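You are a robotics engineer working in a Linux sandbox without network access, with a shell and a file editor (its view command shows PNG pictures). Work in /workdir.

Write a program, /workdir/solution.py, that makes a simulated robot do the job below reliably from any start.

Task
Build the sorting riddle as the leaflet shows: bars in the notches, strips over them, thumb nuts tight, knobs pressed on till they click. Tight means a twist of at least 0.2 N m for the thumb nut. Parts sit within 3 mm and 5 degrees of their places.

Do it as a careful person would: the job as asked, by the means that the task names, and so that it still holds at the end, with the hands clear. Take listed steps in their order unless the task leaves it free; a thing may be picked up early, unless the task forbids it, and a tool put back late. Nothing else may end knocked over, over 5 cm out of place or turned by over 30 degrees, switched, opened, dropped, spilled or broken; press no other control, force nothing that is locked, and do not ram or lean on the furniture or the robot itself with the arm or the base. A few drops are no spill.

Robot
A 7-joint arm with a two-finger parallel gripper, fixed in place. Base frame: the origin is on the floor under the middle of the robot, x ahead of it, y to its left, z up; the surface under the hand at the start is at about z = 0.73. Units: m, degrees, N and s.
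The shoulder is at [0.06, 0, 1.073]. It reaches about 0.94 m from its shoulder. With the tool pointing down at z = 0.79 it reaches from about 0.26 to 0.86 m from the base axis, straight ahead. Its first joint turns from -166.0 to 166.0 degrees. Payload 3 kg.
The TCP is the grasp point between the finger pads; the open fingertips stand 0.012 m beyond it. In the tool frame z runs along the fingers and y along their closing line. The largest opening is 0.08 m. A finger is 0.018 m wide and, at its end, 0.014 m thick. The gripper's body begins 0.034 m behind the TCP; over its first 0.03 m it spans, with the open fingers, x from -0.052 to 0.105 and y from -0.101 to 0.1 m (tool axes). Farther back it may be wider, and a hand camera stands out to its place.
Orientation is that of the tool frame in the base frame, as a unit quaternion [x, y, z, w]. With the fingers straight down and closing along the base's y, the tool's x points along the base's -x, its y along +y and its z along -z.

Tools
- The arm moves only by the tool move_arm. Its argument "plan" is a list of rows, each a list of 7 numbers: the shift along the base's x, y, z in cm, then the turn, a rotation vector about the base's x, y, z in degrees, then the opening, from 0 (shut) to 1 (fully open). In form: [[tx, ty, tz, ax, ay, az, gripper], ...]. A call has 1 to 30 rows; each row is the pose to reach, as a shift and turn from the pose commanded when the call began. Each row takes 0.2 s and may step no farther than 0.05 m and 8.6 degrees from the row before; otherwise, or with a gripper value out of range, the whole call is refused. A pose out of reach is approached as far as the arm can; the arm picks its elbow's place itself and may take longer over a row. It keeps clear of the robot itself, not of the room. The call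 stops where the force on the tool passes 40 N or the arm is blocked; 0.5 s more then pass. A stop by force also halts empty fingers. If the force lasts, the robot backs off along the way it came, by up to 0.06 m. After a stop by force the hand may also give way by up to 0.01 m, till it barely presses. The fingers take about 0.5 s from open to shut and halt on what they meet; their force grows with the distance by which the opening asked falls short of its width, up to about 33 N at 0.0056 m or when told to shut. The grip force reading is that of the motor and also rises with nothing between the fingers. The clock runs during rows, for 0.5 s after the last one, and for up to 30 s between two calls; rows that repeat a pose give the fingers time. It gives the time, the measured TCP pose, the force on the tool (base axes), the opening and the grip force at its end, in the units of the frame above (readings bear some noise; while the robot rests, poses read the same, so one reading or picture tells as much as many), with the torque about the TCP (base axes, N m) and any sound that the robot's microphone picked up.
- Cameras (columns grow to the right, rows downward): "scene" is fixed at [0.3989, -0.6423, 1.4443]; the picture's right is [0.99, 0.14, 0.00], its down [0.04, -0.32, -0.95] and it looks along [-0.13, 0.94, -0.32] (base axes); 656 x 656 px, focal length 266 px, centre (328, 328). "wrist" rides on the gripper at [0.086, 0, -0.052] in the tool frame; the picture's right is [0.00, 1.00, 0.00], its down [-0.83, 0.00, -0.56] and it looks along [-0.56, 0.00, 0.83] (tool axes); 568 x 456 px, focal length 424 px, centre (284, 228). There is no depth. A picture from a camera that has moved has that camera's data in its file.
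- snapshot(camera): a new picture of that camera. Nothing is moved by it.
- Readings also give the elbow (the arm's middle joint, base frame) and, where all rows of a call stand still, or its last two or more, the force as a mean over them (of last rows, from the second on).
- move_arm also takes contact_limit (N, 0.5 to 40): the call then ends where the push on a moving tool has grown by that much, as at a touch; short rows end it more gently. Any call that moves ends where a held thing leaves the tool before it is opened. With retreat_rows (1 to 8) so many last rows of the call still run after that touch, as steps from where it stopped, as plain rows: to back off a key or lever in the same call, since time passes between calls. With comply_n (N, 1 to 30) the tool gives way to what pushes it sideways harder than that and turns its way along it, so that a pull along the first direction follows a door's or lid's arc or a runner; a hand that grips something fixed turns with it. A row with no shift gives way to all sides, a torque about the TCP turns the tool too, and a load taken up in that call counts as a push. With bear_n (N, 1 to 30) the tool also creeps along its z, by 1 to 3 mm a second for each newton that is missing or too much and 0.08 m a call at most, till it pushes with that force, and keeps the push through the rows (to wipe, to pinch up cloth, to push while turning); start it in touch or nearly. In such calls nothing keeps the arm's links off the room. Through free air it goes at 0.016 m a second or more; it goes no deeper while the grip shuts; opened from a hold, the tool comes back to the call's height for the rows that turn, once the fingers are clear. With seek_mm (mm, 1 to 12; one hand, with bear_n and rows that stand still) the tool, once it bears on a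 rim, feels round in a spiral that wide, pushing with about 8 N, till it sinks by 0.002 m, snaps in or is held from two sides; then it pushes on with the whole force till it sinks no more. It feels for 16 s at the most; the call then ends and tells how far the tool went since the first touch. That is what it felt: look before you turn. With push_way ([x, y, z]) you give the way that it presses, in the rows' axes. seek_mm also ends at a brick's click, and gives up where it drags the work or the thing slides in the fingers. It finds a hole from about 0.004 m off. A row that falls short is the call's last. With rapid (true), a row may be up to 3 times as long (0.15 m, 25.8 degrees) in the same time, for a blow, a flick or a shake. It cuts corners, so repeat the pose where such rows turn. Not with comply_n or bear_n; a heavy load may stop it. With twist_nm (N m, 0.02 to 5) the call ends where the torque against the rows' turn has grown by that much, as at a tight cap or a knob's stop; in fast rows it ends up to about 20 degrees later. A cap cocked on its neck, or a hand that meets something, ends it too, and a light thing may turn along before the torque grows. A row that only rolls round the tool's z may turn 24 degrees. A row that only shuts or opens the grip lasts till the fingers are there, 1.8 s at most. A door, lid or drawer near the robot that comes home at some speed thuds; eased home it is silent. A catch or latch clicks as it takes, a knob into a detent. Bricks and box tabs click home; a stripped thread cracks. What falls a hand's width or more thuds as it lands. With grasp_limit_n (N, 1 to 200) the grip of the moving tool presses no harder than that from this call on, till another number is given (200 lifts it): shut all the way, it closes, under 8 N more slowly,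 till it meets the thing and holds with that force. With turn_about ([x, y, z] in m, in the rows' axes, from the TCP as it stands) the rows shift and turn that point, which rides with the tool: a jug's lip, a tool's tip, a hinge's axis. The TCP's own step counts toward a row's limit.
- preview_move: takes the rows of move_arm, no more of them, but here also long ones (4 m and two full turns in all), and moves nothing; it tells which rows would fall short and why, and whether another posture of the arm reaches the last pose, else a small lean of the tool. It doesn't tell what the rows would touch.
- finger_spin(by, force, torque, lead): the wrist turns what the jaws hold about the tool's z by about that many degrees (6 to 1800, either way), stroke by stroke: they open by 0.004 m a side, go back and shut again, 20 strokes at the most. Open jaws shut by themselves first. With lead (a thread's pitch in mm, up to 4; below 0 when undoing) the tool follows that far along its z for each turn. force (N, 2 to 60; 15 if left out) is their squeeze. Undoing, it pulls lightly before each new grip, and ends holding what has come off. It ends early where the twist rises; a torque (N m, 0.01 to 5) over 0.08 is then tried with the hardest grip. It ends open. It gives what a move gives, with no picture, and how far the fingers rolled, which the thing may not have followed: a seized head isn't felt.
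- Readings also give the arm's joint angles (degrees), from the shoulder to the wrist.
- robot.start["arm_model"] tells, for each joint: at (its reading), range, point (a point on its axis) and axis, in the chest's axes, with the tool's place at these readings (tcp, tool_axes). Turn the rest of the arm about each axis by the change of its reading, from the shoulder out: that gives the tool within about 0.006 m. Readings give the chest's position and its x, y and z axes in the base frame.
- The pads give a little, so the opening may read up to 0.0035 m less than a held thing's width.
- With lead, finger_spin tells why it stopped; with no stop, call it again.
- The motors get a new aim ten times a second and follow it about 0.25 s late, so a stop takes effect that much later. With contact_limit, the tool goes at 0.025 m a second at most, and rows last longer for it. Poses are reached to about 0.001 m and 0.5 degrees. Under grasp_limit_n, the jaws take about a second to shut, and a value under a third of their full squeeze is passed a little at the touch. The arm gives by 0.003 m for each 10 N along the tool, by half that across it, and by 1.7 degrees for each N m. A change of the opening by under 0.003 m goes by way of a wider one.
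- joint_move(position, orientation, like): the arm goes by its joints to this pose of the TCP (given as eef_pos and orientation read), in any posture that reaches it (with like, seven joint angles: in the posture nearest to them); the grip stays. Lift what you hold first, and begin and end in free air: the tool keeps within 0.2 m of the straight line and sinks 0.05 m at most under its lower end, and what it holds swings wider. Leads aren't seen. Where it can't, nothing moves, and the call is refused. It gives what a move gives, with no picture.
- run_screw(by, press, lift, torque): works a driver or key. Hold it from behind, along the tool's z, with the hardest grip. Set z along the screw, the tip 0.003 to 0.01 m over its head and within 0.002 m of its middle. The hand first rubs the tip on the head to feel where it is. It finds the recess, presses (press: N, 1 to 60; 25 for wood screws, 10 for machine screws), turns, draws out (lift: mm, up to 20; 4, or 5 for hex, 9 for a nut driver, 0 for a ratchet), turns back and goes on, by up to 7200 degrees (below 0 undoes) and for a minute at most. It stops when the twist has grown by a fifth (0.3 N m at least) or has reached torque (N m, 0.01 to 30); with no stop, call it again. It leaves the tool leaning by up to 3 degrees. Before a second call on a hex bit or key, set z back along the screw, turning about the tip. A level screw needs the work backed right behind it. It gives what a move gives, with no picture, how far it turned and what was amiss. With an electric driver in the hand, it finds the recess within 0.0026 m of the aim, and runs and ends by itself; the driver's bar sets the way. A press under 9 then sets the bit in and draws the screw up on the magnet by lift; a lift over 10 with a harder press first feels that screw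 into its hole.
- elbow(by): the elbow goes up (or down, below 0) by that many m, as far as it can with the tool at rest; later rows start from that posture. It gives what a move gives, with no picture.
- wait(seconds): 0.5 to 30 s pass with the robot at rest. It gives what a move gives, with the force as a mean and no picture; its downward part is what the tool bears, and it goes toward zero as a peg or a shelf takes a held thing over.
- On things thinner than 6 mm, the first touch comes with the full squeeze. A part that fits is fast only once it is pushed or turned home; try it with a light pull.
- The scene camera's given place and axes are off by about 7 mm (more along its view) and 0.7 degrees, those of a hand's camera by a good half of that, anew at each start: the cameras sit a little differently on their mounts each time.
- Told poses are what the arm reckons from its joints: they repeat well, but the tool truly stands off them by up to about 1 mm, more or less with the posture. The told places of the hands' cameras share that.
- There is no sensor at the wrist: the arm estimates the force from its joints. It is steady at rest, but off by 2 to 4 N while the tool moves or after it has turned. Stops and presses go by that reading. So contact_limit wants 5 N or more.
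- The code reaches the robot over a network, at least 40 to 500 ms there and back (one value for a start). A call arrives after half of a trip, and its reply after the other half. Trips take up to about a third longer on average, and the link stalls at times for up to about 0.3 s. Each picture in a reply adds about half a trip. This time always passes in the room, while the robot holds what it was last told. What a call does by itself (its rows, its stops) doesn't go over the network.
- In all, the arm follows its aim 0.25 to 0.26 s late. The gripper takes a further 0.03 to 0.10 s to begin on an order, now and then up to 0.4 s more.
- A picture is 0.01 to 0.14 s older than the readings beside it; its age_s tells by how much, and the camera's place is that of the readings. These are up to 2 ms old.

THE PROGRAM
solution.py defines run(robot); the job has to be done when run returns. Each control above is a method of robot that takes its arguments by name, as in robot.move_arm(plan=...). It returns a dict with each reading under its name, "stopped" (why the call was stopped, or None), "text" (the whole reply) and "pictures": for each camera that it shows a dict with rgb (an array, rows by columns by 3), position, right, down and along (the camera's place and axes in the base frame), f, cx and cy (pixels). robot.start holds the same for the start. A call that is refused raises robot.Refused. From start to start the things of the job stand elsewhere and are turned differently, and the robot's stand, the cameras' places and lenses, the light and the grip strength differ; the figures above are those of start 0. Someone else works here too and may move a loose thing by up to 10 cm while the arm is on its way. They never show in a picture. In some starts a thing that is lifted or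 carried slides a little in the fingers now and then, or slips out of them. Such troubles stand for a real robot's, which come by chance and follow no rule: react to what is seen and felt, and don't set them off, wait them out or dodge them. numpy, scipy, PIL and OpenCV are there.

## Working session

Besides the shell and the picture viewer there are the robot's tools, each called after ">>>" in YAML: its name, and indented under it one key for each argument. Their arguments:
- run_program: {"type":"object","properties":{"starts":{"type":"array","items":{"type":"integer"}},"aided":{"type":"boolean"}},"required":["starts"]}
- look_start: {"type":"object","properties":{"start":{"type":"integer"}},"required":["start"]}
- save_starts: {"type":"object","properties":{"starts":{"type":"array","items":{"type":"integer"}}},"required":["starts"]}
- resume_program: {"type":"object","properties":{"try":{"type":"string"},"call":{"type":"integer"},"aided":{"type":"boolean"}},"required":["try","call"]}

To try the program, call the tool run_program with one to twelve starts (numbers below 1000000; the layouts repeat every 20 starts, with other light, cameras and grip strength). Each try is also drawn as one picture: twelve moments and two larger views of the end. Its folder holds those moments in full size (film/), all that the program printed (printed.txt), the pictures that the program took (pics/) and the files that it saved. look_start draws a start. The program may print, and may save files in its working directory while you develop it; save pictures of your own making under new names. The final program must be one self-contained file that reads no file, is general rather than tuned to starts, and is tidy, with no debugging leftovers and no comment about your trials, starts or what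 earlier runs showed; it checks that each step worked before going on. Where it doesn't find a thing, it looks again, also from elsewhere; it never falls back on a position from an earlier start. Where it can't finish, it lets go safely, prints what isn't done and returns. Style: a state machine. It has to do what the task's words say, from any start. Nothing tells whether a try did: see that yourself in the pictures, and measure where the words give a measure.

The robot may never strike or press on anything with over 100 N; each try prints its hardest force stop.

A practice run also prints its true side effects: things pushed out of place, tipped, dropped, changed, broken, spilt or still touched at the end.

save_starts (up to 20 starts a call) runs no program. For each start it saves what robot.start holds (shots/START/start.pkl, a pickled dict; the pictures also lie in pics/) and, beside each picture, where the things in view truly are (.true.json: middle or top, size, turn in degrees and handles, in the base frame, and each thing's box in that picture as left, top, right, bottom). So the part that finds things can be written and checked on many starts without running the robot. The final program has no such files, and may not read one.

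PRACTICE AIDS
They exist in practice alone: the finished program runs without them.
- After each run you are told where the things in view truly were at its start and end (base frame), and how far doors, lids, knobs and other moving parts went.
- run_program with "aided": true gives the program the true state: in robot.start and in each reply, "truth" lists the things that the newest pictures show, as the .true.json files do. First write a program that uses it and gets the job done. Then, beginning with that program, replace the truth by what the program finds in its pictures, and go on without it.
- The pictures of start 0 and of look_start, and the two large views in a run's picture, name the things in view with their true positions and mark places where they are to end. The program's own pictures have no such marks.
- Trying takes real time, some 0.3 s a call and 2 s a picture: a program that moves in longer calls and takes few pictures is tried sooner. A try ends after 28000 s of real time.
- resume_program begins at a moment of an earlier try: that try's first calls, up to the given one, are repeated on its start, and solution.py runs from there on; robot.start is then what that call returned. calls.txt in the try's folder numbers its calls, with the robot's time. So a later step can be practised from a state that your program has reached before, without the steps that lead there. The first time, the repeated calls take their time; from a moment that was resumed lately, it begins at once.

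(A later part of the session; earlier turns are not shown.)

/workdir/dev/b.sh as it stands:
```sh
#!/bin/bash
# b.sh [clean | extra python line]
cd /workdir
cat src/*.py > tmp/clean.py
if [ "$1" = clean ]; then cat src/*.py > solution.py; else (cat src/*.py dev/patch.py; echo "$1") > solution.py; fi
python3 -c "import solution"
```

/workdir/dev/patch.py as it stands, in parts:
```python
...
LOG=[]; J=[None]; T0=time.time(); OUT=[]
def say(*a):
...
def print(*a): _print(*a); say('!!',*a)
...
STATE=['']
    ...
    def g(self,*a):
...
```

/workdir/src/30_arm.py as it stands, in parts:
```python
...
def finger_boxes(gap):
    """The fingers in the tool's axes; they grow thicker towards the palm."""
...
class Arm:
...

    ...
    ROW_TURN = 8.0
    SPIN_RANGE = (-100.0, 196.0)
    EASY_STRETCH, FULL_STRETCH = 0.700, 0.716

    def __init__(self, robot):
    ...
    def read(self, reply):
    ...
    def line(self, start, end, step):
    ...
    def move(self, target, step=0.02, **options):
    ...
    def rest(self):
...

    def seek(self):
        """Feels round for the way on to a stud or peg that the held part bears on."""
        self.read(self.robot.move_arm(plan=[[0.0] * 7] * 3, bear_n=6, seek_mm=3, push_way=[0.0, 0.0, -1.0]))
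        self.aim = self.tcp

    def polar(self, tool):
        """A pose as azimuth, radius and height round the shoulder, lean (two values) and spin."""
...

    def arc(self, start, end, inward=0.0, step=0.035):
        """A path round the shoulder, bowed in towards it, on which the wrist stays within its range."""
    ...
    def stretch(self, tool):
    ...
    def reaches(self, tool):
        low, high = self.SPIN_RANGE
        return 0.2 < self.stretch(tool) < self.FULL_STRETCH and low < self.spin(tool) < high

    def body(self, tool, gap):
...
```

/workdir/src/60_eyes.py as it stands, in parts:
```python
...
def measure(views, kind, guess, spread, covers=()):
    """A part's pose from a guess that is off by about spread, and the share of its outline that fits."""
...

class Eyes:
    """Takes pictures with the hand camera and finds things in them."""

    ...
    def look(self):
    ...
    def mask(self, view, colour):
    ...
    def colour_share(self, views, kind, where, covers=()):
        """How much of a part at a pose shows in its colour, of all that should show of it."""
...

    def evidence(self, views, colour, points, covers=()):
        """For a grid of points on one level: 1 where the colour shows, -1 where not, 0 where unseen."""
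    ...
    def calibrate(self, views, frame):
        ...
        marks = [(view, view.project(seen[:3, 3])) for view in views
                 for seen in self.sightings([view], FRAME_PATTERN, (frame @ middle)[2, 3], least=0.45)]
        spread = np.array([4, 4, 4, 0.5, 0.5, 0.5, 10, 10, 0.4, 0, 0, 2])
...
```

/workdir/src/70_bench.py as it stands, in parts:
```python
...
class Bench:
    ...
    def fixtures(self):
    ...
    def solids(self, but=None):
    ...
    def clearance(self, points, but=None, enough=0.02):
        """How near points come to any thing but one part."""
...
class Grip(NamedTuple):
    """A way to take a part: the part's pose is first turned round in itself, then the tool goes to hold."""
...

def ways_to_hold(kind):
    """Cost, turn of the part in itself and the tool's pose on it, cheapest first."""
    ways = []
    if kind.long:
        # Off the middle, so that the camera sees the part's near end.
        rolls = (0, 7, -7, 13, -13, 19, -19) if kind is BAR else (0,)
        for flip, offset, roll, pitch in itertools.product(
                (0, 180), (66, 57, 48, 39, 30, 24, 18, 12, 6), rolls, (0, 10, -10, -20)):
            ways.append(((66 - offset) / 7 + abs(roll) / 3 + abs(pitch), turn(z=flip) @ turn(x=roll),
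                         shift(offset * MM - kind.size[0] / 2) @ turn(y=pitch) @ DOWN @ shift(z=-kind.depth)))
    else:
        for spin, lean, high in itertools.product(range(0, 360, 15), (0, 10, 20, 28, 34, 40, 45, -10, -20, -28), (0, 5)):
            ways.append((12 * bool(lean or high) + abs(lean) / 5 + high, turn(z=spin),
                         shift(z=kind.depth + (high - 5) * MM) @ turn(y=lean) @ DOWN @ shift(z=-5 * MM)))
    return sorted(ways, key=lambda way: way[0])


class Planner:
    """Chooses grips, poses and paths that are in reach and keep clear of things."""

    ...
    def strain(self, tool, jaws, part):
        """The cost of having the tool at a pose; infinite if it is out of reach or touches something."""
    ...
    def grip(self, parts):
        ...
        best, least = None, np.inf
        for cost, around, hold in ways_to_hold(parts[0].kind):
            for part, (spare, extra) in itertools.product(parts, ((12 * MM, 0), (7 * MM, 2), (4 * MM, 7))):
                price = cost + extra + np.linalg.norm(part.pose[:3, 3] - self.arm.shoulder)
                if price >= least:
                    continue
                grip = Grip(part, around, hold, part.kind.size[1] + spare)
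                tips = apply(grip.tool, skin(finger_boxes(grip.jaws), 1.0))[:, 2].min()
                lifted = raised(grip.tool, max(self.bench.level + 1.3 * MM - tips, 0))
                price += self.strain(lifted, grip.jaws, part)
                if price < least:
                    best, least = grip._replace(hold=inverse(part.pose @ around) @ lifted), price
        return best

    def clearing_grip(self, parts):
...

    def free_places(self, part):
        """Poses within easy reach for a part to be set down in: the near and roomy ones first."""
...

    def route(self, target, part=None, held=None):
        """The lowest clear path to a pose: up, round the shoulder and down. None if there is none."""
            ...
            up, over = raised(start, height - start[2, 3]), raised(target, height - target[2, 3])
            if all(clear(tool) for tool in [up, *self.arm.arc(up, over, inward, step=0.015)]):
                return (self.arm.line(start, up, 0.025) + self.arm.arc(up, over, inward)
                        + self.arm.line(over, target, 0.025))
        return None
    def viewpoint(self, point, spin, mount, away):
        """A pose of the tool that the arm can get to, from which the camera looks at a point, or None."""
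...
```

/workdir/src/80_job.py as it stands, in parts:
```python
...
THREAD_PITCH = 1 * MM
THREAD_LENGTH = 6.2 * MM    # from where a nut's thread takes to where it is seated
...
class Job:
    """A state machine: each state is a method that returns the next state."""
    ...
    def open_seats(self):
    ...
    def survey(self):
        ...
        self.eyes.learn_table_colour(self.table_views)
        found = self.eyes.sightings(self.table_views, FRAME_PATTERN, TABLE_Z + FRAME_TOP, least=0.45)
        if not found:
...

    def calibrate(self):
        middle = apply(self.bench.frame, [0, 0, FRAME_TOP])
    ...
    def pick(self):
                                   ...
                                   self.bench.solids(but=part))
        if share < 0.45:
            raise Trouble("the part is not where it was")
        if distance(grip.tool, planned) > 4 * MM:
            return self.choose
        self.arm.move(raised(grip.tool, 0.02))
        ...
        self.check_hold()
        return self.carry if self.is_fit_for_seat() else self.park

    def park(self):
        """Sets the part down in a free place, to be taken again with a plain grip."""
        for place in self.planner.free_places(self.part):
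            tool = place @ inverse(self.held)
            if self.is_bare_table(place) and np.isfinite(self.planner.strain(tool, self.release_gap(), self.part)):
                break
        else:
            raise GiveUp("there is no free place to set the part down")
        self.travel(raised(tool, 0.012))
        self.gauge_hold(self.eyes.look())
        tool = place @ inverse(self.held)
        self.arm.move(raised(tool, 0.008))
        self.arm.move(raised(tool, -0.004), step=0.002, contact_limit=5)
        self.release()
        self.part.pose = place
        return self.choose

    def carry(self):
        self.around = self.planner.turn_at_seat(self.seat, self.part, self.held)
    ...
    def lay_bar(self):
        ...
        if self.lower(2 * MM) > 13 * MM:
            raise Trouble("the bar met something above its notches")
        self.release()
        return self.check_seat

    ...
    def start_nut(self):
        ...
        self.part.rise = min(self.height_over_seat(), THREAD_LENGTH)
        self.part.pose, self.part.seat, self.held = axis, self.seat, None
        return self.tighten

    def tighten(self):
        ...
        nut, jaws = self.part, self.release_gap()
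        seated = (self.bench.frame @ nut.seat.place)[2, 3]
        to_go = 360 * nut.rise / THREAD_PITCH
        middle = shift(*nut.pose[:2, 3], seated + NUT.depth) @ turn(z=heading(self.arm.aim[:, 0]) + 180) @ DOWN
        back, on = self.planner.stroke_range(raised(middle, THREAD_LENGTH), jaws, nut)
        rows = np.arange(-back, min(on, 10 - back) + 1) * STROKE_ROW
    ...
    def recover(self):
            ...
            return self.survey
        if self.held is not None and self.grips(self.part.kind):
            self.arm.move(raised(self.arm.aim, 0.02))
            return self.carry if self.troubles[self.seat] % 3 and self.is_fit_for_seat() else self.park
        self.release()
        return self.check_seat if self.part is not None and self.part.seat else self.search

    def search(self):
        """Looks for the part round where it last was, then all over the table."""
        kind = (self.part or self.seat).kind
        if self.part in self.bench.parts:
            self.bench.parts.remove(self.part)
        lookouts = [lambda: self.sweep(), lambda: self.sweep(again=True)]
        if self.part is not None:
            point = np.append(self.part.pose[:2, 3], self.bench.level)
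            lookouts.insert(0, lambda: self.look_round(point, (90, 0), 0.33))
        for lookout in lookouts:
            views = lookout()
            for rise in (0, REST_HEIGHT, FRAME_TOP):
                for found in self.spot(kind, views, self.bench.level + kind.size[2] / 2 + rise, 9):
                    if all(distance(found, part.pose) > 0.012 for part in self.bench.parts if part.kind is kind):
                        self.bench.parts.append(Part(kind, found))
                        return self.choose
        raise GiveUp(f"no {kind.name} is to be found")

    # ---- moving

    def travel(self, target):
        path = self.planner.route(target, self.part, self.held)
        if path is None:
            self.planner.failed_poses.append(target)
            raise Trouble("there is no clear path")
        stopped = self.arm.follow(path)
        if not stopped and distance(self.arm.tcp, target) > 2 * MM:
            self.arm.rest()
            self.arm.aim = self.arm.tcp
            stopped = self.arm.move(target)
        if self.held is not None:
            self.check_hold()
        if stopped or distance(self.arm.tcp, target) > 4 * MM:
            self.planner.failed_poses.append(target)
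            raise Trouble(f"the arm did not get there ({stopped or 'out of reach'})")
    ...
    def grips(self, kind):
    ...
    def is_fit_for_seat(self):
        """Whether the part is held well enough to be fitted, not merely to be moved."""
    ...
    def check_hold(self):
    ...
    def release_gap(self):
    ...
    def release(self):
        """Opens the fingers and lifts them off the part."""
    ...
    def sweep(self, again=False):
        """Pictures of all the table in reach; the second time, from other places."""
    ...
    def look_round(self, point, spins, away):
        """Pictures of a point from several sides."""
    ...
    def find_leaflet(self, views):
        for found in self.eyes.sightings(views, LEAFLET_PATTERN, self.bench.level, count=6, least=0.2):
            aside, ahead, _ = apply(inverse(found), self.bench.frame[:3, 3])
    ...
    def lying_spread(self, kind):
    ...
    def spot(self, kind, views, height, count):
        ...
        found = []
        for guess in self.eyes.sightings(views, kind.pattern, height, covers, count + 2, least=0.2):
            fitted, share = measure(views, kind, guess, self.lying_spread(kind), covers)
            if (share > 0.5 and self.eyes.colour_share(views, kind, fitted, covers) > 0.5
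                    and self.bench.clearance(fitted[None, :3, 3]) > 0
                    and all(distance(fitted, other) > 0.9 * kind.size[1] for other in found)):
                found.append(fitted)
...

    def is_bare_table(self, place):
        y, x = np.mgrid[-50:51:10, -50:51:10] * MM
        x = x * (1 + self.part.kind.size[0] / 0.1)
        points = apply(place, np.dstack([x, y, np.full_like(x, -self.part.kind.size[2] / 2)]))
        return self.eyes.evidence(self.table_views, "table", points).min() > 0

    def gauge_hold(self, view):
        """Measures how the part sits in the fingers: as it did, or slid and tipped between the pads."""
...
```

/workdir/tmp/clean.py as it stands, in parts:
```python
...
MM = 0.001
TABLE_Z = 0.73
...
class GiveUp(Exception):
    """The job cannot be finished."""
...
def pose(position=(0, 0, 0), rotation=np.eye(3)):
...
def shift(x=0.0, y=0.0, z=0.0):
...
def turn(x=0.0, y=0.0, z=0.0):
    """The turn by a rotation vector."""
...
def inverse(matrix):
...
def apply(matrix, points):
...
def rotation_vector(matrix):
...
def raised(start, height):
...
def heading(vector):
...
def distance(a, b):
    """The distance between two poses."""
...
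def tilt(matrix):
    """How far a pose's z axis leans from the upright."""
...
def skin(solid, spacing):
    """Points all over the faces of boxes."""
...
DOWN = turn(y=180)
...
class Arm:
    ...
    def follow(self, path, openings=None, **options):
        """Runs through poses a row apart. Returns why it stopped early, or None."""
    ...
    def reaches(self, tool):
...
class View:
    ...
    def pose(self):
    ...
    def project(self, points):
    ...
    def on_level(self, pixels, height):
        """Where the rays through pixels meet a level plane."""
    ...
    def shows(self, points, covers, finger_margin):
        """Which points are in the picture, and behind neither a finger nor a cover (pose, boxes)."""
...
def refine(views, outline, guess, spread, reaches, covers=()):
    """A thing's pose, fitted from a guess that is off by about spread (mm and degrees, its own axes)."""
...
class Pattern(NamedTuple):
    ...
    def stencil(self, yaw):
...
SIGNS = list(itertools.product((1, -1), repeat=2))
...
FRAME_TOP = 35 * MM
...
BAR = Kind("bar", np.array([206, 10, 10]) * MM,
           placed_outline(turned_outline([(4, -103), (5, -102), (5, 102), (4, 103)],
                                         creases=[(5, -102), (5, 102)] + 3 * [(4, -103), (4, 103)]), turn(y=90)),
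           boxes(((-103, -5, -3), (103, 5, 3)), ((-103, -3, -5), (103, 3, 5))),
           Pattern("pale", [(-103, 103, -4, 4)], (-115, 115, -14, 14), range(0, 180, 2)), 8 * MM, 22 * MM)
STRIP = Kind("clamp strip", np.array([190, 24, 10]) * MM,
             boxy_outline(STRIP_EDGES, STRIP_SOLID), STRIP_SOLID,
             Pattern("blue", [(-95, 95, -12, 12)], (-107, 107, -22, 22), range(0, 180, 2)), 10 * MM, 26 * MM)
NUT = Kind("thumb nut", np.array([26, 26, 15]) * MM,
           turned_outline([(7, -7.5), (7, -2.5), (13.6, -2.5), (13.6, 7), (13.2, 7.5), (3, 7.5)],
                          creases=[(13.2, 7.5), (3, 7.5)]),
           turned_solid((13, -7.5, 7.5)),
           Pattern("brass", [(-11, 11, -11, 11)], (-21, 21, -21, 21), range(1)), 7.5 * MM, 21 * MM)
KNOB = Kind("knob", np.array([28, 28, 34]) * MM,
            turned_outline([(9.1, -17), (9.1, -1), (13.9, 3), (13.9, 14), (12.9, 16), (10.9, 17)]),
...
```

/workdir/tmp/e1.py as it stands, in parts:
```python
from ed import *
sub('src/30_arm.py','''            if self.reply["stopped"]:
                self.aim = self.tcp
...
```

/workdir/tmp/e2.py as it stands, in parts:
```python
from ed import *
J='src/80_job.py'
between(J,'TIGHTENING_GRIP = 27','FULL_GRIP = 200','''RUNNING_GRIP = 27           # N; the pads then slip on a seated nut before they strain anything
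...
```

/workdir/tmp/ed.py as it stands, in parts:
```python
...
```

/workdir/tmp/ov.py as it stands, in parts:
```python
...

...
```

View /workdir/tmp/o.png

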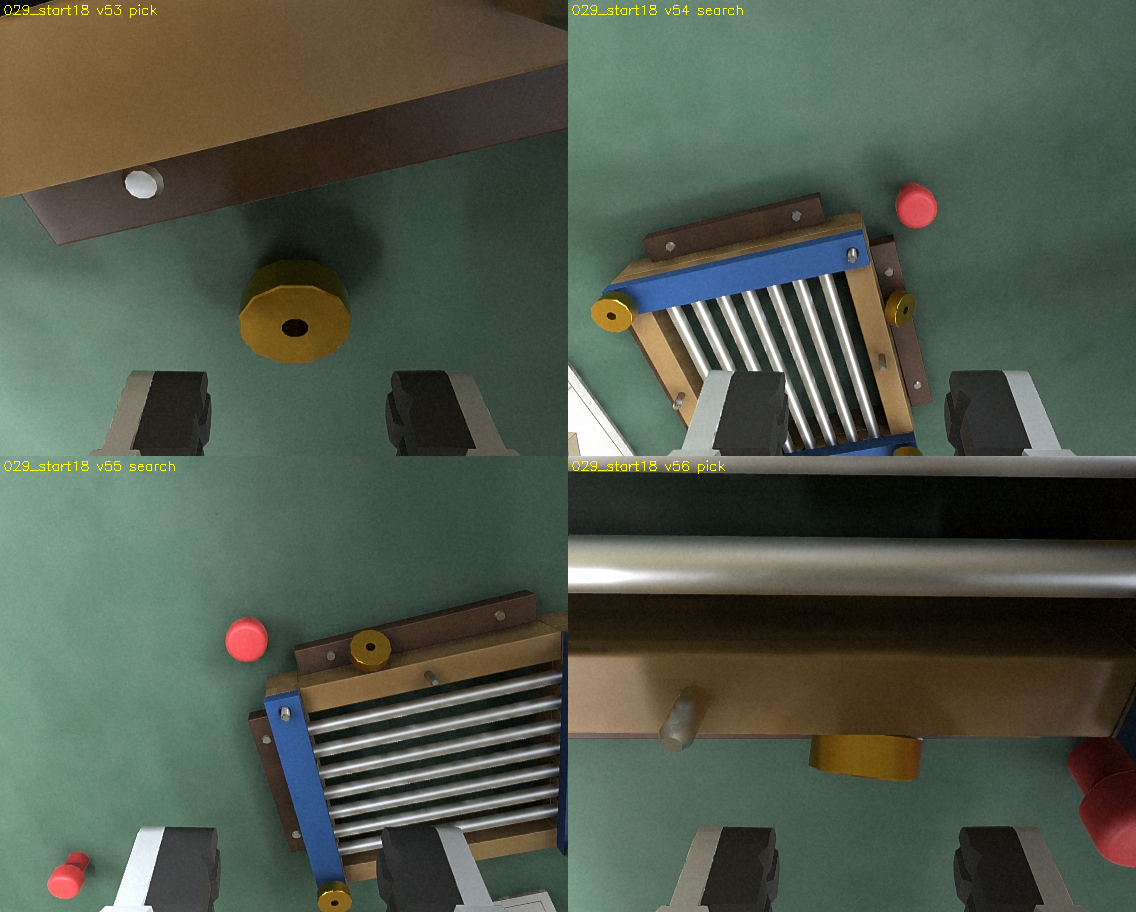

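```bash
cd /workdir && cat > tmp/slides.py <<'E'
from lv import *
import glob,os
np.set_printoptions(precision=1,suppress=True,linewidth=170)
for d in sorted(glob.glob('/workdir/runs/02[2-9]_*')+glob.glob('/workdir/runs/03*')):
    if not os.path.exists(d+'/log.pkl'): continue
    L=load(os.path.basename(d)); out=[]
    for a,b in zip(L,L[1:]):
        if a['state'] in('line_up','park') and a['held'] is not None:
            cur=[p for p in b['parts'] if p[3]]
            H=b['held']
            if H is None: continue
            D=H@inverse(a['held']); t=(H[:3,3]-a['held'][:3,3])*1000; r=rotation_vector(D)
            if b['seat']==a['seat'] and (abs(r).max()>1.5 or abs(t[1:]).max()>2): out.append('%s t%s r%s'%(a['seat'],t,r))
    if out: print(os.path.basename(d),*out,sep='\n    ')
E
cd tmp && python3 slides.py 2>&1 | cut -c1-120 | head -70
```

```text
022_start2
    clamp strip 1 t[-0.2  0.   1.9] r[0.  3.6 0.1]
022_start7
    clamp strip 1 t[-0.2  0.2  2.6] r[0.  3.8 0.1]
023_start7
    bar 5 t[-0.2  0.3  2.7] r[-0.   3.9 -0.1]
027_start14
    clamp strip 1 t[-0.2  0.3  2.7] r[-0.   2.8 -0. ]
    clamp strip 2 t[-0.   0.4  4.3] r[-0.   4.8 -0.2]
027_start17
    knob 1 t[ 1.2 -0.1 -0.7] r[ 0.3 -2.5  0. ]
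027_start18
    bar 1 t[ 0.  -0.1  2.6] r[0.  3.2 0.2]
029_start23
    bar 7 t[-0.1  0.2  2.4] r[-0.   2.7 -0.1]
    clamp strip 1 t[ 0.2 -0.   4.7] r[-0.   5.4 -0. ]
    knob 1 t[1.7 1.6 0. ] r[ 0.  -9.5  0. ]
    knob 1 t[-2.7  0.8 -0.5] r[-0.1  3.3 -0. ]
```

```bash
cd /workdir && cp -r src tmp/src_029 && cd tmp && cat > e3.py <<'E'
from ed import *
J='src/80_job.py'; B='src/70_bench.py'; Y='src/60_eyes.py'
# ---- eyes
sub(Y,'''class Eyes:
''','''def tumbles(kind):
    """Turns from lying flat, spread over all in which a fallen part may come to rest."""
    if kind.long:
        return [turn(y=pitch) @ turn(x=roll) for roll in ((0,) if kind is BAR else (0, 30, -30, 90))
                for pitch in (0, 4, -4, 8, -8, 12, -12, 17, -17)]
    return [turn(z=azimuth) @ turn(y=lean) for lean in np.linspace(0, 180, 9)
            for azimuth in np.linspace(0, 360, int(13 * np.sin(np.radians(lean))) + 1, endpoint=False)]


def identify(views, kind, guess, covers):
    """Like measure, for a part that may lie in any way with its middle near the guess."""
    if kind.long:
        spread = (6, 3, 3, 10 * (kind is STRIP), 2, 3)
        fits = [measure(views, kind, guess @ tumble, spread, covers) for tumble in tumbles(kind)]
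    else:
        spread, bulk = (3, 3, 3, 10, 10, 0), shift(z=-0.12 * kind.size[2])
        fits = [refine(views, kind.outline, guess @ tumble @ bulk, spread, (9, 5), covers) for tumble in tumbles(kind)]
    fits = [refine(views, kind.outline, found, spread, (5, 3, 2), covers)
            for found, _ in sorted(fits, key=lambda result: -result[1])[:8]]
    return max(fits, key=lambda result: result[1])


class Eyes:
''')
between(Y,'    def evidence(self','    def calibrate(self','''    def evidence(self, views, colour, points, covers=(), known=()):
        """For a grid of points on one level: 1 where the colour shows, -1 where not, 0 where unseen.

        Nothing counts that is behind one of the covers, or in line with one of the known things.
        """
        total = seen_by = 0
        for view in views:
            coarse = np.mgrid[0:view.size[1]:6, 0:view.size[0]:6][::-1].transpose(1, 2, 0) + 2.5
            open_sight = np.all([view.shows(view.on_level(coarse.reshape(-1, 2), height), things, 3 * MM)
                                 for height, things in ((points[0, 0, 2], covers), (TABLE_Z, known))], axis=0)
            open_sight = cv2.resize(open_sight.reshape(coarse.shape[:2]).astype(np.float32), view.size.tolist())
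            layers = np.dstack([(2 * self.mask(view, colour) - 1) * open_sight, open_sight])
            layers = cv2.remap(layers, view.project(points).astype(np.float32), None, cv2.INTER_LINEAR)
            total, seen_by = total + layers[..., 0], seen_by + layers[..., 1]
        return total / np.maximum(seen_by, 1)

    def sightings(self, views, pattern, heights, covers=(), known=(), count=1, least=0.3):
        """Level poses, each at one of some heights, at which the pictures match a pattern, best first."""
        corners = np.vstack([view.on_level(np.array(SIGNS).clip(0) * view.size, min(heights)) for view in views])
        corners = (corners - self.arm.shoulder)[:, :2].clip(-1.1, 1.1) + self.arm.shoulder[:2]
        (x0, y0), (x1, y1) = corners.min(0), corners.max(0)
        y, x = np.mgrid[y0:y1:pattern.cell, x0:x1:pattern.cell]
        scores, yaws, z = np.full(x.shape, -1.0), np.zeros(x.shape), np.zeros(x.shape)
        for height in heights:
            field = self.evidence(views, pattern.colour, np.dstack([x, y, np.full_like(x, height)]), covers, known)
            for yaw in pattern.yaws:
                score = cv2.filter2D(field, -1, pattern.stencil(yaw), borderType=cv2.BORDER_CONSTANT)
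                yaws[score > scores], z[score > scores] = yaw, height
                scores = np.maximum(scores, score)
        points, found = np.dstack([x, y, z]), []
        while len(found) < count and scores.max() > least:
            peak = np.unravel_index(scores.argmax(), scores.shape)
            found.append(shift(*points[peak]) @ turn(z=yaws[peak]))
            local = apply(inverse(found[-1]), points)
            scores[pattern.covers(pattern.surround, local[..., 0], local[..., 1])] = -1
        return found

''')
sub(Y,'FRAME_PATTERN, (frame @ middle)[2, 3], least','FRAME_PATTERN, [(frame @ middle)[2, 3]], least')
sub(J,'FRAME_PATTERN, TABLE_Z + FRAME_TOP, least','FRAME_PATTERN, [TABLE_Z + FRAME_TOP], least')
sub(J,'LEAFLET_PATTERN, self.bench.level, count','LEAFLET_PATTERN, [self.bench.level], count')
sub(J,'kind.pattern, height, covers, count + 2, least','kind.pattern, [height], covers, count=count + 2, least')
# ---- planner
between(B,'def ways_to_hold(kind):','class Planner:','''def ways_to_hold(kind):
    """Cost, turn of the part in itself, the tool's pose on it and how much higher it goes, cheapest first."""
    ways = []
    if kind.long:
        # Off the middle, so that the camera sees the part's near end.
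        rolls = (0, 7, -7, 13, -13, 19, -19) if kind is BAR else (0, 180)
        for flip, offset, roll, pitch in itertools.product(
                (0, 180), (66, 57, 48, 39, 30, 24, 18, 12, 6), rolls, (0, 10, -10, -20)):
            ways.append(((66 - offset) / 7 + abs(pitch), turn(z=flip) @ turn(x=roll),
                         shift(offset * MM - kind.size[0] / 2) @ turn(y=pitch) @ DOWN @ shift(z=-kind.depth), 0))
    else:
        leans = (0, 10, -10, 20, -20, 28, -28, 34, 40, *range(45, 181, 5), *range(-35, -180, -5))
        for spin, lean, high in itertools.product(range(0, 360, 15), leans, (0, 5)):
            ways.append((12 * bool(lean or high) + abs(lean) / 5 + max(abs(lean - 8) - 37, 0) + high, turn(z=spin),
                         shift(z=kind.depth - 5 * MM) @ turn(y=lean) @ DOWN @ shift(z=-5 * MM), high * MM))
    return sorted(ways, key=lambda way: way[0])


''')
sub(B,'for cost, around, hold in ways_to_hold','for cost, around, hold, high in ways_to_hold')
sub(B,'''                price = cost + extra + np.linalg.norm(part.pose[:3, 3] - self.arm.shoulder)
                if price >= least:
                    continue
                grip = Grip(part, around, hold, part.kind.size[1] + spare)
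                tips = apply(grip.tool, skin(finger_boxes(grip.jaws), 1.0))[:, 2].min()
                lifted = raised(grip.tool, max(self.bench.level + 1.3 * MM - tips, 0))
''','''                grip = Grip(part, around, hold, part.kind.size[1] + spare)
                tool = grip.tool
                price = cost + extra + 20 * abs(tool[2, 1]) + np.linalg.norm(tool[:3, 3] - self.arm.shoulder)
                if price >= least or abs(tool[2, 1]) > 0.45 or tilt(tool @ DOWN) > self.arm.MOST_LEAN:
                    continue
                tips = apply(tool, skin(finger_boxes(grip.jaws), 1.0))[:, 2].min()
                lifted = raised(tool, max(self.bench.level + 1.3 * MM - tips, high))
''')
sub('src/30_arm.py','''    SPIN_RANGE = (-100.0, 196.0)
''','''    SPIN_RANGE = (-100.0, 196.0)
    MOST_LEAN = 50.5
''')
sub('src/30_arm.py','''        return 0.2 < self.stretch(tool) < self.FULL_STRETCH and low < self.spin(tool) < high
''','''        return (0.2 < self.stretch(tool) < self.FULL_STRETCH and tilt(tool @ DOWN) < self.MOST_LEAN
                and low < self.spin(tool) < high)
''')
between(B,'    def free_places(self','    def route(self','''    def free_places(self, part, held, jaws):
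        """Poses to set a held part down in: as upright as the hand can lean, then near and roomy."""
        kind, spots = part.kind, []
        for spot in part.pose[:2, 3] + np.mgrid[-13:14, -13:14].reshape(2, -1).T * 0.03:
            reach = spot - self.arm.shoulder[:2]
            if 0.4 < np.linalg.norm(reach) < 0.72:
                yaw = heading(part.pose[:, 0]) + heading(reach) - self.arm.polar(part.pose)[0]
                place = shift(*spot, self.bench.level) @ turn(z=yaw)
                room = self.bench.clearance(apply(place, skin(kind.solid, 0.02)), part, enough=0.13)
                if room > 0.03:
                    spots.append((distance(place, part.pose) - 4 * room, place))
        spots = [place for _, place in sorted(spots, key=lambda entry: entry[0])[:60]]
        for lean in (0,) if kind.long else (0, 7, -7, 14, -14, 20, -20, 90, -90, 100, -100, 108, -108):
            posture = turn(y=lean)
            posture[2, 3] = -apply(posture, skin(kind.solid, 1.0))[:, 2].min()
            for spot in spots:
                places = [spot @ turn(z=yaw) @ posture for yaw in range(0, 360, 180 if kind.long else 30)]
                strains = [self.strain(place @ inverse(held), jaws, part) for place in places]
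                if np.isfinite(min(strains)):
                    yield places[np.argmin(strains)]

''')
sub(B,'self.arm.arc(up, over, inward)\n','self.arm.arc(up, over, inward, 0.035 if held is None else 0.025)\n')
sub('src/30_arm.py','def arc(self, start, end, inward=0.0, step=0.035):','def arc(self, start, end, inward, step):')
sub(B,'inward, step=0.015)','inward, 0.015)')
sub(B,'''                return (self.arm.line(start, up, 0.025) + self.arm.arc(up, over, inward, 0.035 if held is None else 0.025)
                        + self.arm.line(over, target, 0.025))
''','''                across = self.arm.arc(up, over, inward, 0.035 if held is None else 0.025)
                return self.arm.line(start, up, 0.025) + across + self.arm.line(over, target, 0.025)
''')
# ---- job
sub(J,'''        if share < 0.45:
            raise Trouble("the part is not where it was")
''','''        if share < 0.45:
            self.planner.failed_poses.append(planned)
            raise Trouble("the part is not where it was")
''')
sub(J,'return self.carry if self.is_fit_for_seat() else self.park\n','return self.carry if self.is_fit_for_seat() and tilt(part.pose) < 4 else self.park\n')
between(J,'    def park(self):','    def carry(self):','''    def park(self):
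        """Sets the part down in a free place, to be taken again with a plain grip."""
        self.part.pose = self.arm.tcp @ self.held
        place = next(filter(self.is_bare_table, self.planner.free_places(self.part, self.held, self.release_gap())), None)
        if place is None:
            raise GiveUp("there is no free place to set the part down")
        self.travel(raised(place @ inverse(self.held), 0.012))
        self.gauge_hold(self.eyes.look())
        tool = place @ inverse(self.held)
        self.arm.move(raised(tool, 0.008))
        self.arm.touch(raised(tool, -0.004), tool[2, 3] + 2 * MM)
        self.release()
        self.part.pose = place
        return self.choose if tilt(place) < 1 else self.search

''')
sub('src/30_arm.py','''    def seek(self):
        """Feels round for the way on to a stud or peg that the held part bears on."""
        self.read(self.robot.move_arm(plan=[[0.0] * 7] * 3, bear_n=6, seek_mm=3, push_way=[0.0, 0.0, -1.0]))
        self.aim = self.tcp
''','''    def touch(self, target, expected, force=8):
        """Goes down till it touches. A touch above the expected height is made sure of with more force."""
        if self.move(target, step=1.5 * MM, contact_limit=5) and self.tcp[2, 3] > expected:
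            self.move(target, step=1 * MM, contact_limit=force)

    def seek(self):
        """Feels round for the way on to a stud or peg that the held part bears on; comes back if there is none."""
        start = self.aim
        self.read(self.robot.move_arm(plan=[[0.0] * 7] * 3, bear_n=6, seek_mm=3, push_way=[0.0, 0.0, -1.0]))
        self.aim = self.tcp
        if not self.reply["stopped"]:
            self.move(raised(start, self.tcp[2, 3] - start[2, 3]), step=1 * MM)
''')
sub(J,'''            raise Trouble("the bar met something above its notches")
''','''            raise Trouble("the bar met something above its notches")
        self.arm.move(raised(self.arm.aim, 1 * MM))
''')
sub(J,'''        self.part.pose, self.part.seat, self.held = axis, self.seat, None
''','''        self.part.pose, self.part.seat, self.held = axis, self.seat, None
''')
sub(J,'''        seated = (self.bench.frame @ nut.seat.place)[2, 3]
        to_go = 360 * nut.rise / THREAD_PITCH
        middle = shift(*nut.pose[:2, 3], seated + NUT.depth) @ turn(z=heading(self.arm.aim[:, 0]) + 180) @ DOWN
''','''        seated = (self.bench.frame @ nut.seat.place)[:3, 3]
        seated[:2] += (nut.pose[:2, 3] - seated[:2]).clip(-1 * MM, 1 * MM)
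        to_go = 360 * nut.rise / THREAD_PITCH
        middle = shift(z=NUT.depth) @ shift(*seated) @ turn(z=heading(self.arm.aim[:, 0]) + 180) @ DOWN
''')
sub(J,'''        self.arm.move(raised(tool, -0.004), step=0.002, contact_limit=5)
        excess''','''        self.arm.move(raised(tool, 0.012 + self.part.rise))
        self.arm.touch(raised(tool, -0.008), top[2, 3] + 2.5 * MM + self.part.rise, force=20 if kind is KNOB else 8)
        excess''')
between(J,'        if self.held is not None and self.grips(self.part.kind):\n            self.arm.move(raised(self.arm.aim, 0.02))','    # ---- moving','''        if self.held is not None and self.grips(self.part.kind):
            self.part.pose = self.arm.tcp @ self.held
            if not self.has_come_home():
                self.arm.move(raised(self.arm.aim, 0.02))
                return self.carry if self.troubles[self.seat] % 3 and self.is_fit_for_seat() else self.park
        self.release()
        return self.check_seat if self.part is not None and self.part.seat else self.search

    def search(self):
        """Looks for the part round where it last was, then all over the table, and closely at each hint of it."""
        kind = (self.part or self.seat).kind
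        if self.part in self.bench.parts:
            self.bench.parts.remove(self.part)
        lookouts = [lambda: self.sweep(),
                    lambda: self.look_round(apply(self.bench.frame, [0, 0, FRAME_TOP]), (-80, 10, 100, 180), 0.33),
                    lambda: self.sweep(again=True)]
        if self.part is not None:
            lookouts.insert(0, lambda: self.look_round(np.append(self.part.pose[:2, 3], self.bench.level), (90, 0), 0.33))
        tried = []
        for lookout in lookouts:
            for hint in self.hints(kind, lookout()):
                if all(distance(hint, other) > 0.015 for other in tried):
                    tried.append(hint)
                    found = self.examine(kind, hint)
                    if found is not None:
                        self.part = Part(kind, found)
                        self.bench.parts.append(self.part)
                        return self.feel_top if self.has_come_home() else self.choose
        raise GiveUp(f"no {kind.name} is to be found")

    def has_come_home(self):
        """Books the part into an open seat that it sits in. It may be fast there, so it is never lifted again."""
        part, kind = self.part, self.part.kind
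        for seat in self.open_seats():
            ends = apply(inverse(self.bench.frame @ seat.place) @ part.pose, kind.ends)
            offsets = (ends[np.argsort(ends[:, 0])] if kind.long else ends) - kind.ends
            rise = offsets[:, 2].max()
            if (seat.kind is kind and np.abs(offsets[:, :2]).max() < 4 * MM
                    and rise < (THREAD_LENGTH + 1 * MM if kind is NUT else 3 * MM)):
                self.seat = part.seat = seat
                part.rise = max(rise, 0) if kind is NUT else 0
                return True
        return False

''')
sub(J,'''                    and self.bench.clearance(fitted[None, :3, 3]) > 0
''','')
sub(J,'''    def is_bare_table(self, place):
        y, x = np.mgrid[-50:51:10, -50:51:10] * MM
        x = x * (1 + self.part.kind.size[0] / 0.1)
        points = apply(place, np.dstack([x, y, np.full_like(x, -self.part.kind.size[2] / 2)]))
        return''','''    def hints(self, kind, views):
        """Rough poses of things in a kind's colour that are none of the known parts."""
        known = [(part.pose, part.kind.solid + np.array([[-2 * MM], [2 * MM]]))
                 for part in self.bench.parts if part.kind is kind]
        heights = self.bench.level + np.arange(6, 70, 7) * MM
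        found = self.eyes.sightings(views, kind.pattern, heights, self.bench.fixtures(), known, count=4, least=0.2)
        return [hint for hint in found if self.bench.clearance(hint[None, :3, 3]) > 0]

    def examine(self, kind, hint):
        """The pose of the part that a hint points to, from three close pictures. None if it is no such part."""
        if not self.planner.viewpoint(hint[:3, 3], 90, self.eyes.mount, 0.3):
            return None
        views = self.look_round(hint[:3, 3], (180, 60, -60), 0.3 if kind.long else 0.23)
        covers = self.bench.solids()
        for guess in self.hints(kind, views):
            if distance(guess, hint) < 0.025 + kind.size[0] / 4:
                found, share = identify(views, kind, guess, covers)
                if share > 0.6 and self.eyes.colour_share(views, kind, found, covers) > 0.5:
                    return self.levelled(kind, found, views)
        return None

    def levelled(self, kind, found, views):
        """A pose made exact if it is nearly that of a part lying flat on the table."""
        flat = shift(*found[:2, 3], self.bench.level + kind.size[2] / 2) @ turn(z=heading(found[:, 0]))
        if tilt(found) < (1.5 if kind.long else 12) and distance(found, flat) < 3 * MM:
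            return measure(views, kind, flat, self.lying_spread(kind), self.bench.solids())[0]
        return found

    def is_bare_table(self, place):
        y, x = np.mgrid[-50:51:10, -50:51:10] * MM
        x = x * (1 + self.part.kind.size[0] / 0.1)
        points = apply(shift(*place[:2, 3], self.bench.level) @ turn(z=heading(place[:, 0])), np.dstack([x, y, 0 * x]))
        return''')
sub(J,'if not self.planner.viewpoint(hint[:3, 3], 90, self.eyes.mount, 0.3):','if self.planner.viewpoint(hint[:3, 3], 60, self.eyes.mount, 0.3) is None:')
E
python3 e3.py && cd .. && dev/b.sh && cd tmp && cat > t1.py <<'E'
from js import *
import time
j,L=job_at('029_start18',54)
j.bench.parts=[p for p in j.bench.parts]
print([(p.kind.name,p.seat and p.seat.name) for p in j.bench.parts if p.kind is NUT])
V=[view(L[i]) for i in (54,55)]
t=time.time(); H=j.hints(NUT,V); print(time.time()-t,[h[:3,3]*1000 for h in H])
t=time.time(); f,s=identify(V,NUT,H[0],j.bench.solids()); print(time.time()-t,f[:3,3]*1000,tilt(f),s,j.eyes.colour_share(V,NUT,f,j.bench.solids()))
p=Part(NUT,f); j.bench.parts.append(p)
t=time.time(); g=j.planner.grip([p]); print(time.time()-t, g and (j.arm.polar(g.tool),g.jaws,rotation_vector(g.hold@DOWN)))
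held=inverse(g.hold); j.part=p
t=time.time(); pl=next(filter(j.is_bare_table,j.planner.free_places(p,held,.034))); print(time.time()-t,pl[:3,3],tilt(pl),j.arm.polar(pl@inverse(held)))
E
python3 t1.py
```

```text
[('thumb nut', 'thumb nut 3'), ('thumb nut', 'thumb nut 1'), ('thumb nut', 'thumb nut 2')]
2.0086326599121094 [array([509.3, -54.2, 757. ]), array([509.3, -84.2, 799. ])]
2.534087896347046 [512.3 -54.4 755.2] 49.4838854190812 0.9494163424124513 0.9880952
1.605961799621582 (array([-6.8,  0.5,  0.8, -9. , -4.8,  6.3]), np.float64(0.038000000000000006), array([-0., 45., -0.]))
0.5682580471038818 [ 0.5 -0.3  0.7] 0.0 [-34.1   0.5   0.7 -41.3 -17.8 113.3]
```

```bash
cd /workdir/tmp && cat > e4.py <<'E'
from ed import *
J='src/80_job.py'
between(J,'''        for guess in self.hints(kind, views):
            if distance(guess, hint)''','    def levelled(','''        for guess in self.hints(kind, views):
            found, share = identify(views, kind, guess, covers)
            if share > 0.6 and self.eyes.colour_share(views, kind, found, covers) > 0.5:
                return self.levelled(kind, found, views)
        return None

''')
E
python3 e4.py; cd ..; cat > dev/inject.py <<'E'
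# ---- fault injection (dev only): the jaws are opened somewhere on the way to the seat
import random
RNG=random.Random(); DONE=set()
_travel=Job.travel
def travel(self,target):
    a=self.arm
    if STATE[0]=='carry' and self.seat not in DONE:
        DONE.add(self.seat)
        if RNG.random()<INJECT.get(self.seat.kind.name,0):
            nasty=RNG.random()<NASTY
            if nasty:
                t=raised(target@turn(y=RNG.choice((-1,1))*RNG.uniform(10,25)),RNG.uniform(.02,.05)); t=shift(RNG.uniform(-.1,.1),RNG.uniform(-.1,.1))@t
                if not a.reaches(t): t=raised(target,.03)
            path=self.planner.route(t if nasty else target,self.part,self.held)
            if path:
                k=RNG.randrange(len(path)//2 if nasty else 2,len(path)); path=(path+[path[-1]]*4)[:k+4]
                say('!! INJECT',self.seat.name,'nasty' if nasty else '',k,len(path))
                a.follow(path,[0]*k+[self.part.kind.size[1]+.016]*4); a.rest(); a.grip(0)
                self.check_hold()
    _travel(self,target)
Job.travel=travel
_ex=Job.examine
NAMES={'bar':'aluminium bar','knob':'red knob'}
def examine(self,kind,hint):
    f=_ex(self,kind,hint); tr=TRUTH[0] or []
    tr=tr['things'] if isinstance(tr,dict) else tr
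    at=(hint if f is None else f)[:3,3]
    c=sorted([t for t in tr if t['name']==NAMES.get(kind.name,kind.name)],key=lambda t:np.linalg.norm(t['centre']-at))[:1]
    say('!!  examine v%d'%(len(LOG)-1),'NONE' if f is None else 'tilt %.0f'%tilt(f),'in frame',apply(inverse(self.bench.frame),at)*1000,[('err',(at-t['centre'])*1000,'tilt',t['tilt']) for t in c])
    return f
Job.examine=examine
TRUTH=[None]
_look2=Eyes.look
def look2(self):
    r=self.arm.robot; s=r.snapshot
    class P:
        def __getattr__(_,n): return getattr(r,n)
        def snapshot(_,**k): x=s(**k); TRUTH[0]=x.get('truth'); return x
    self.arm.robot=P()
    try: v=_look2(self)
    finally: self.arm.robot=r
    LOG[-1]['truth']=TRUTH[0]; return v
Eyes.look=look2
def quick(self):
    self.part.tight=True; self.release(); self.bench.follow_frame(); return self.choose
if QUICK: Job.tighten=quick
E
cat >> dev/patch.py <<'E'
_id=identify
def identify(views,kind,guess,covers):
    P,sh=_id(views,kind,guess,covers); say('   identify',kind.name,'v%d'%views[-1].index,'n%d'%len(views),P[:3,3]*1000,'tilt %.0f'%tilt(P),'%.2f'%sh); return P,sh
E
dev/b.sh "INJECT={'thumb nut':1,'knob':1}; NASTY=.5; QUICK=1
$(cat dev/inject.py)"
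```

```text
(no output)
```

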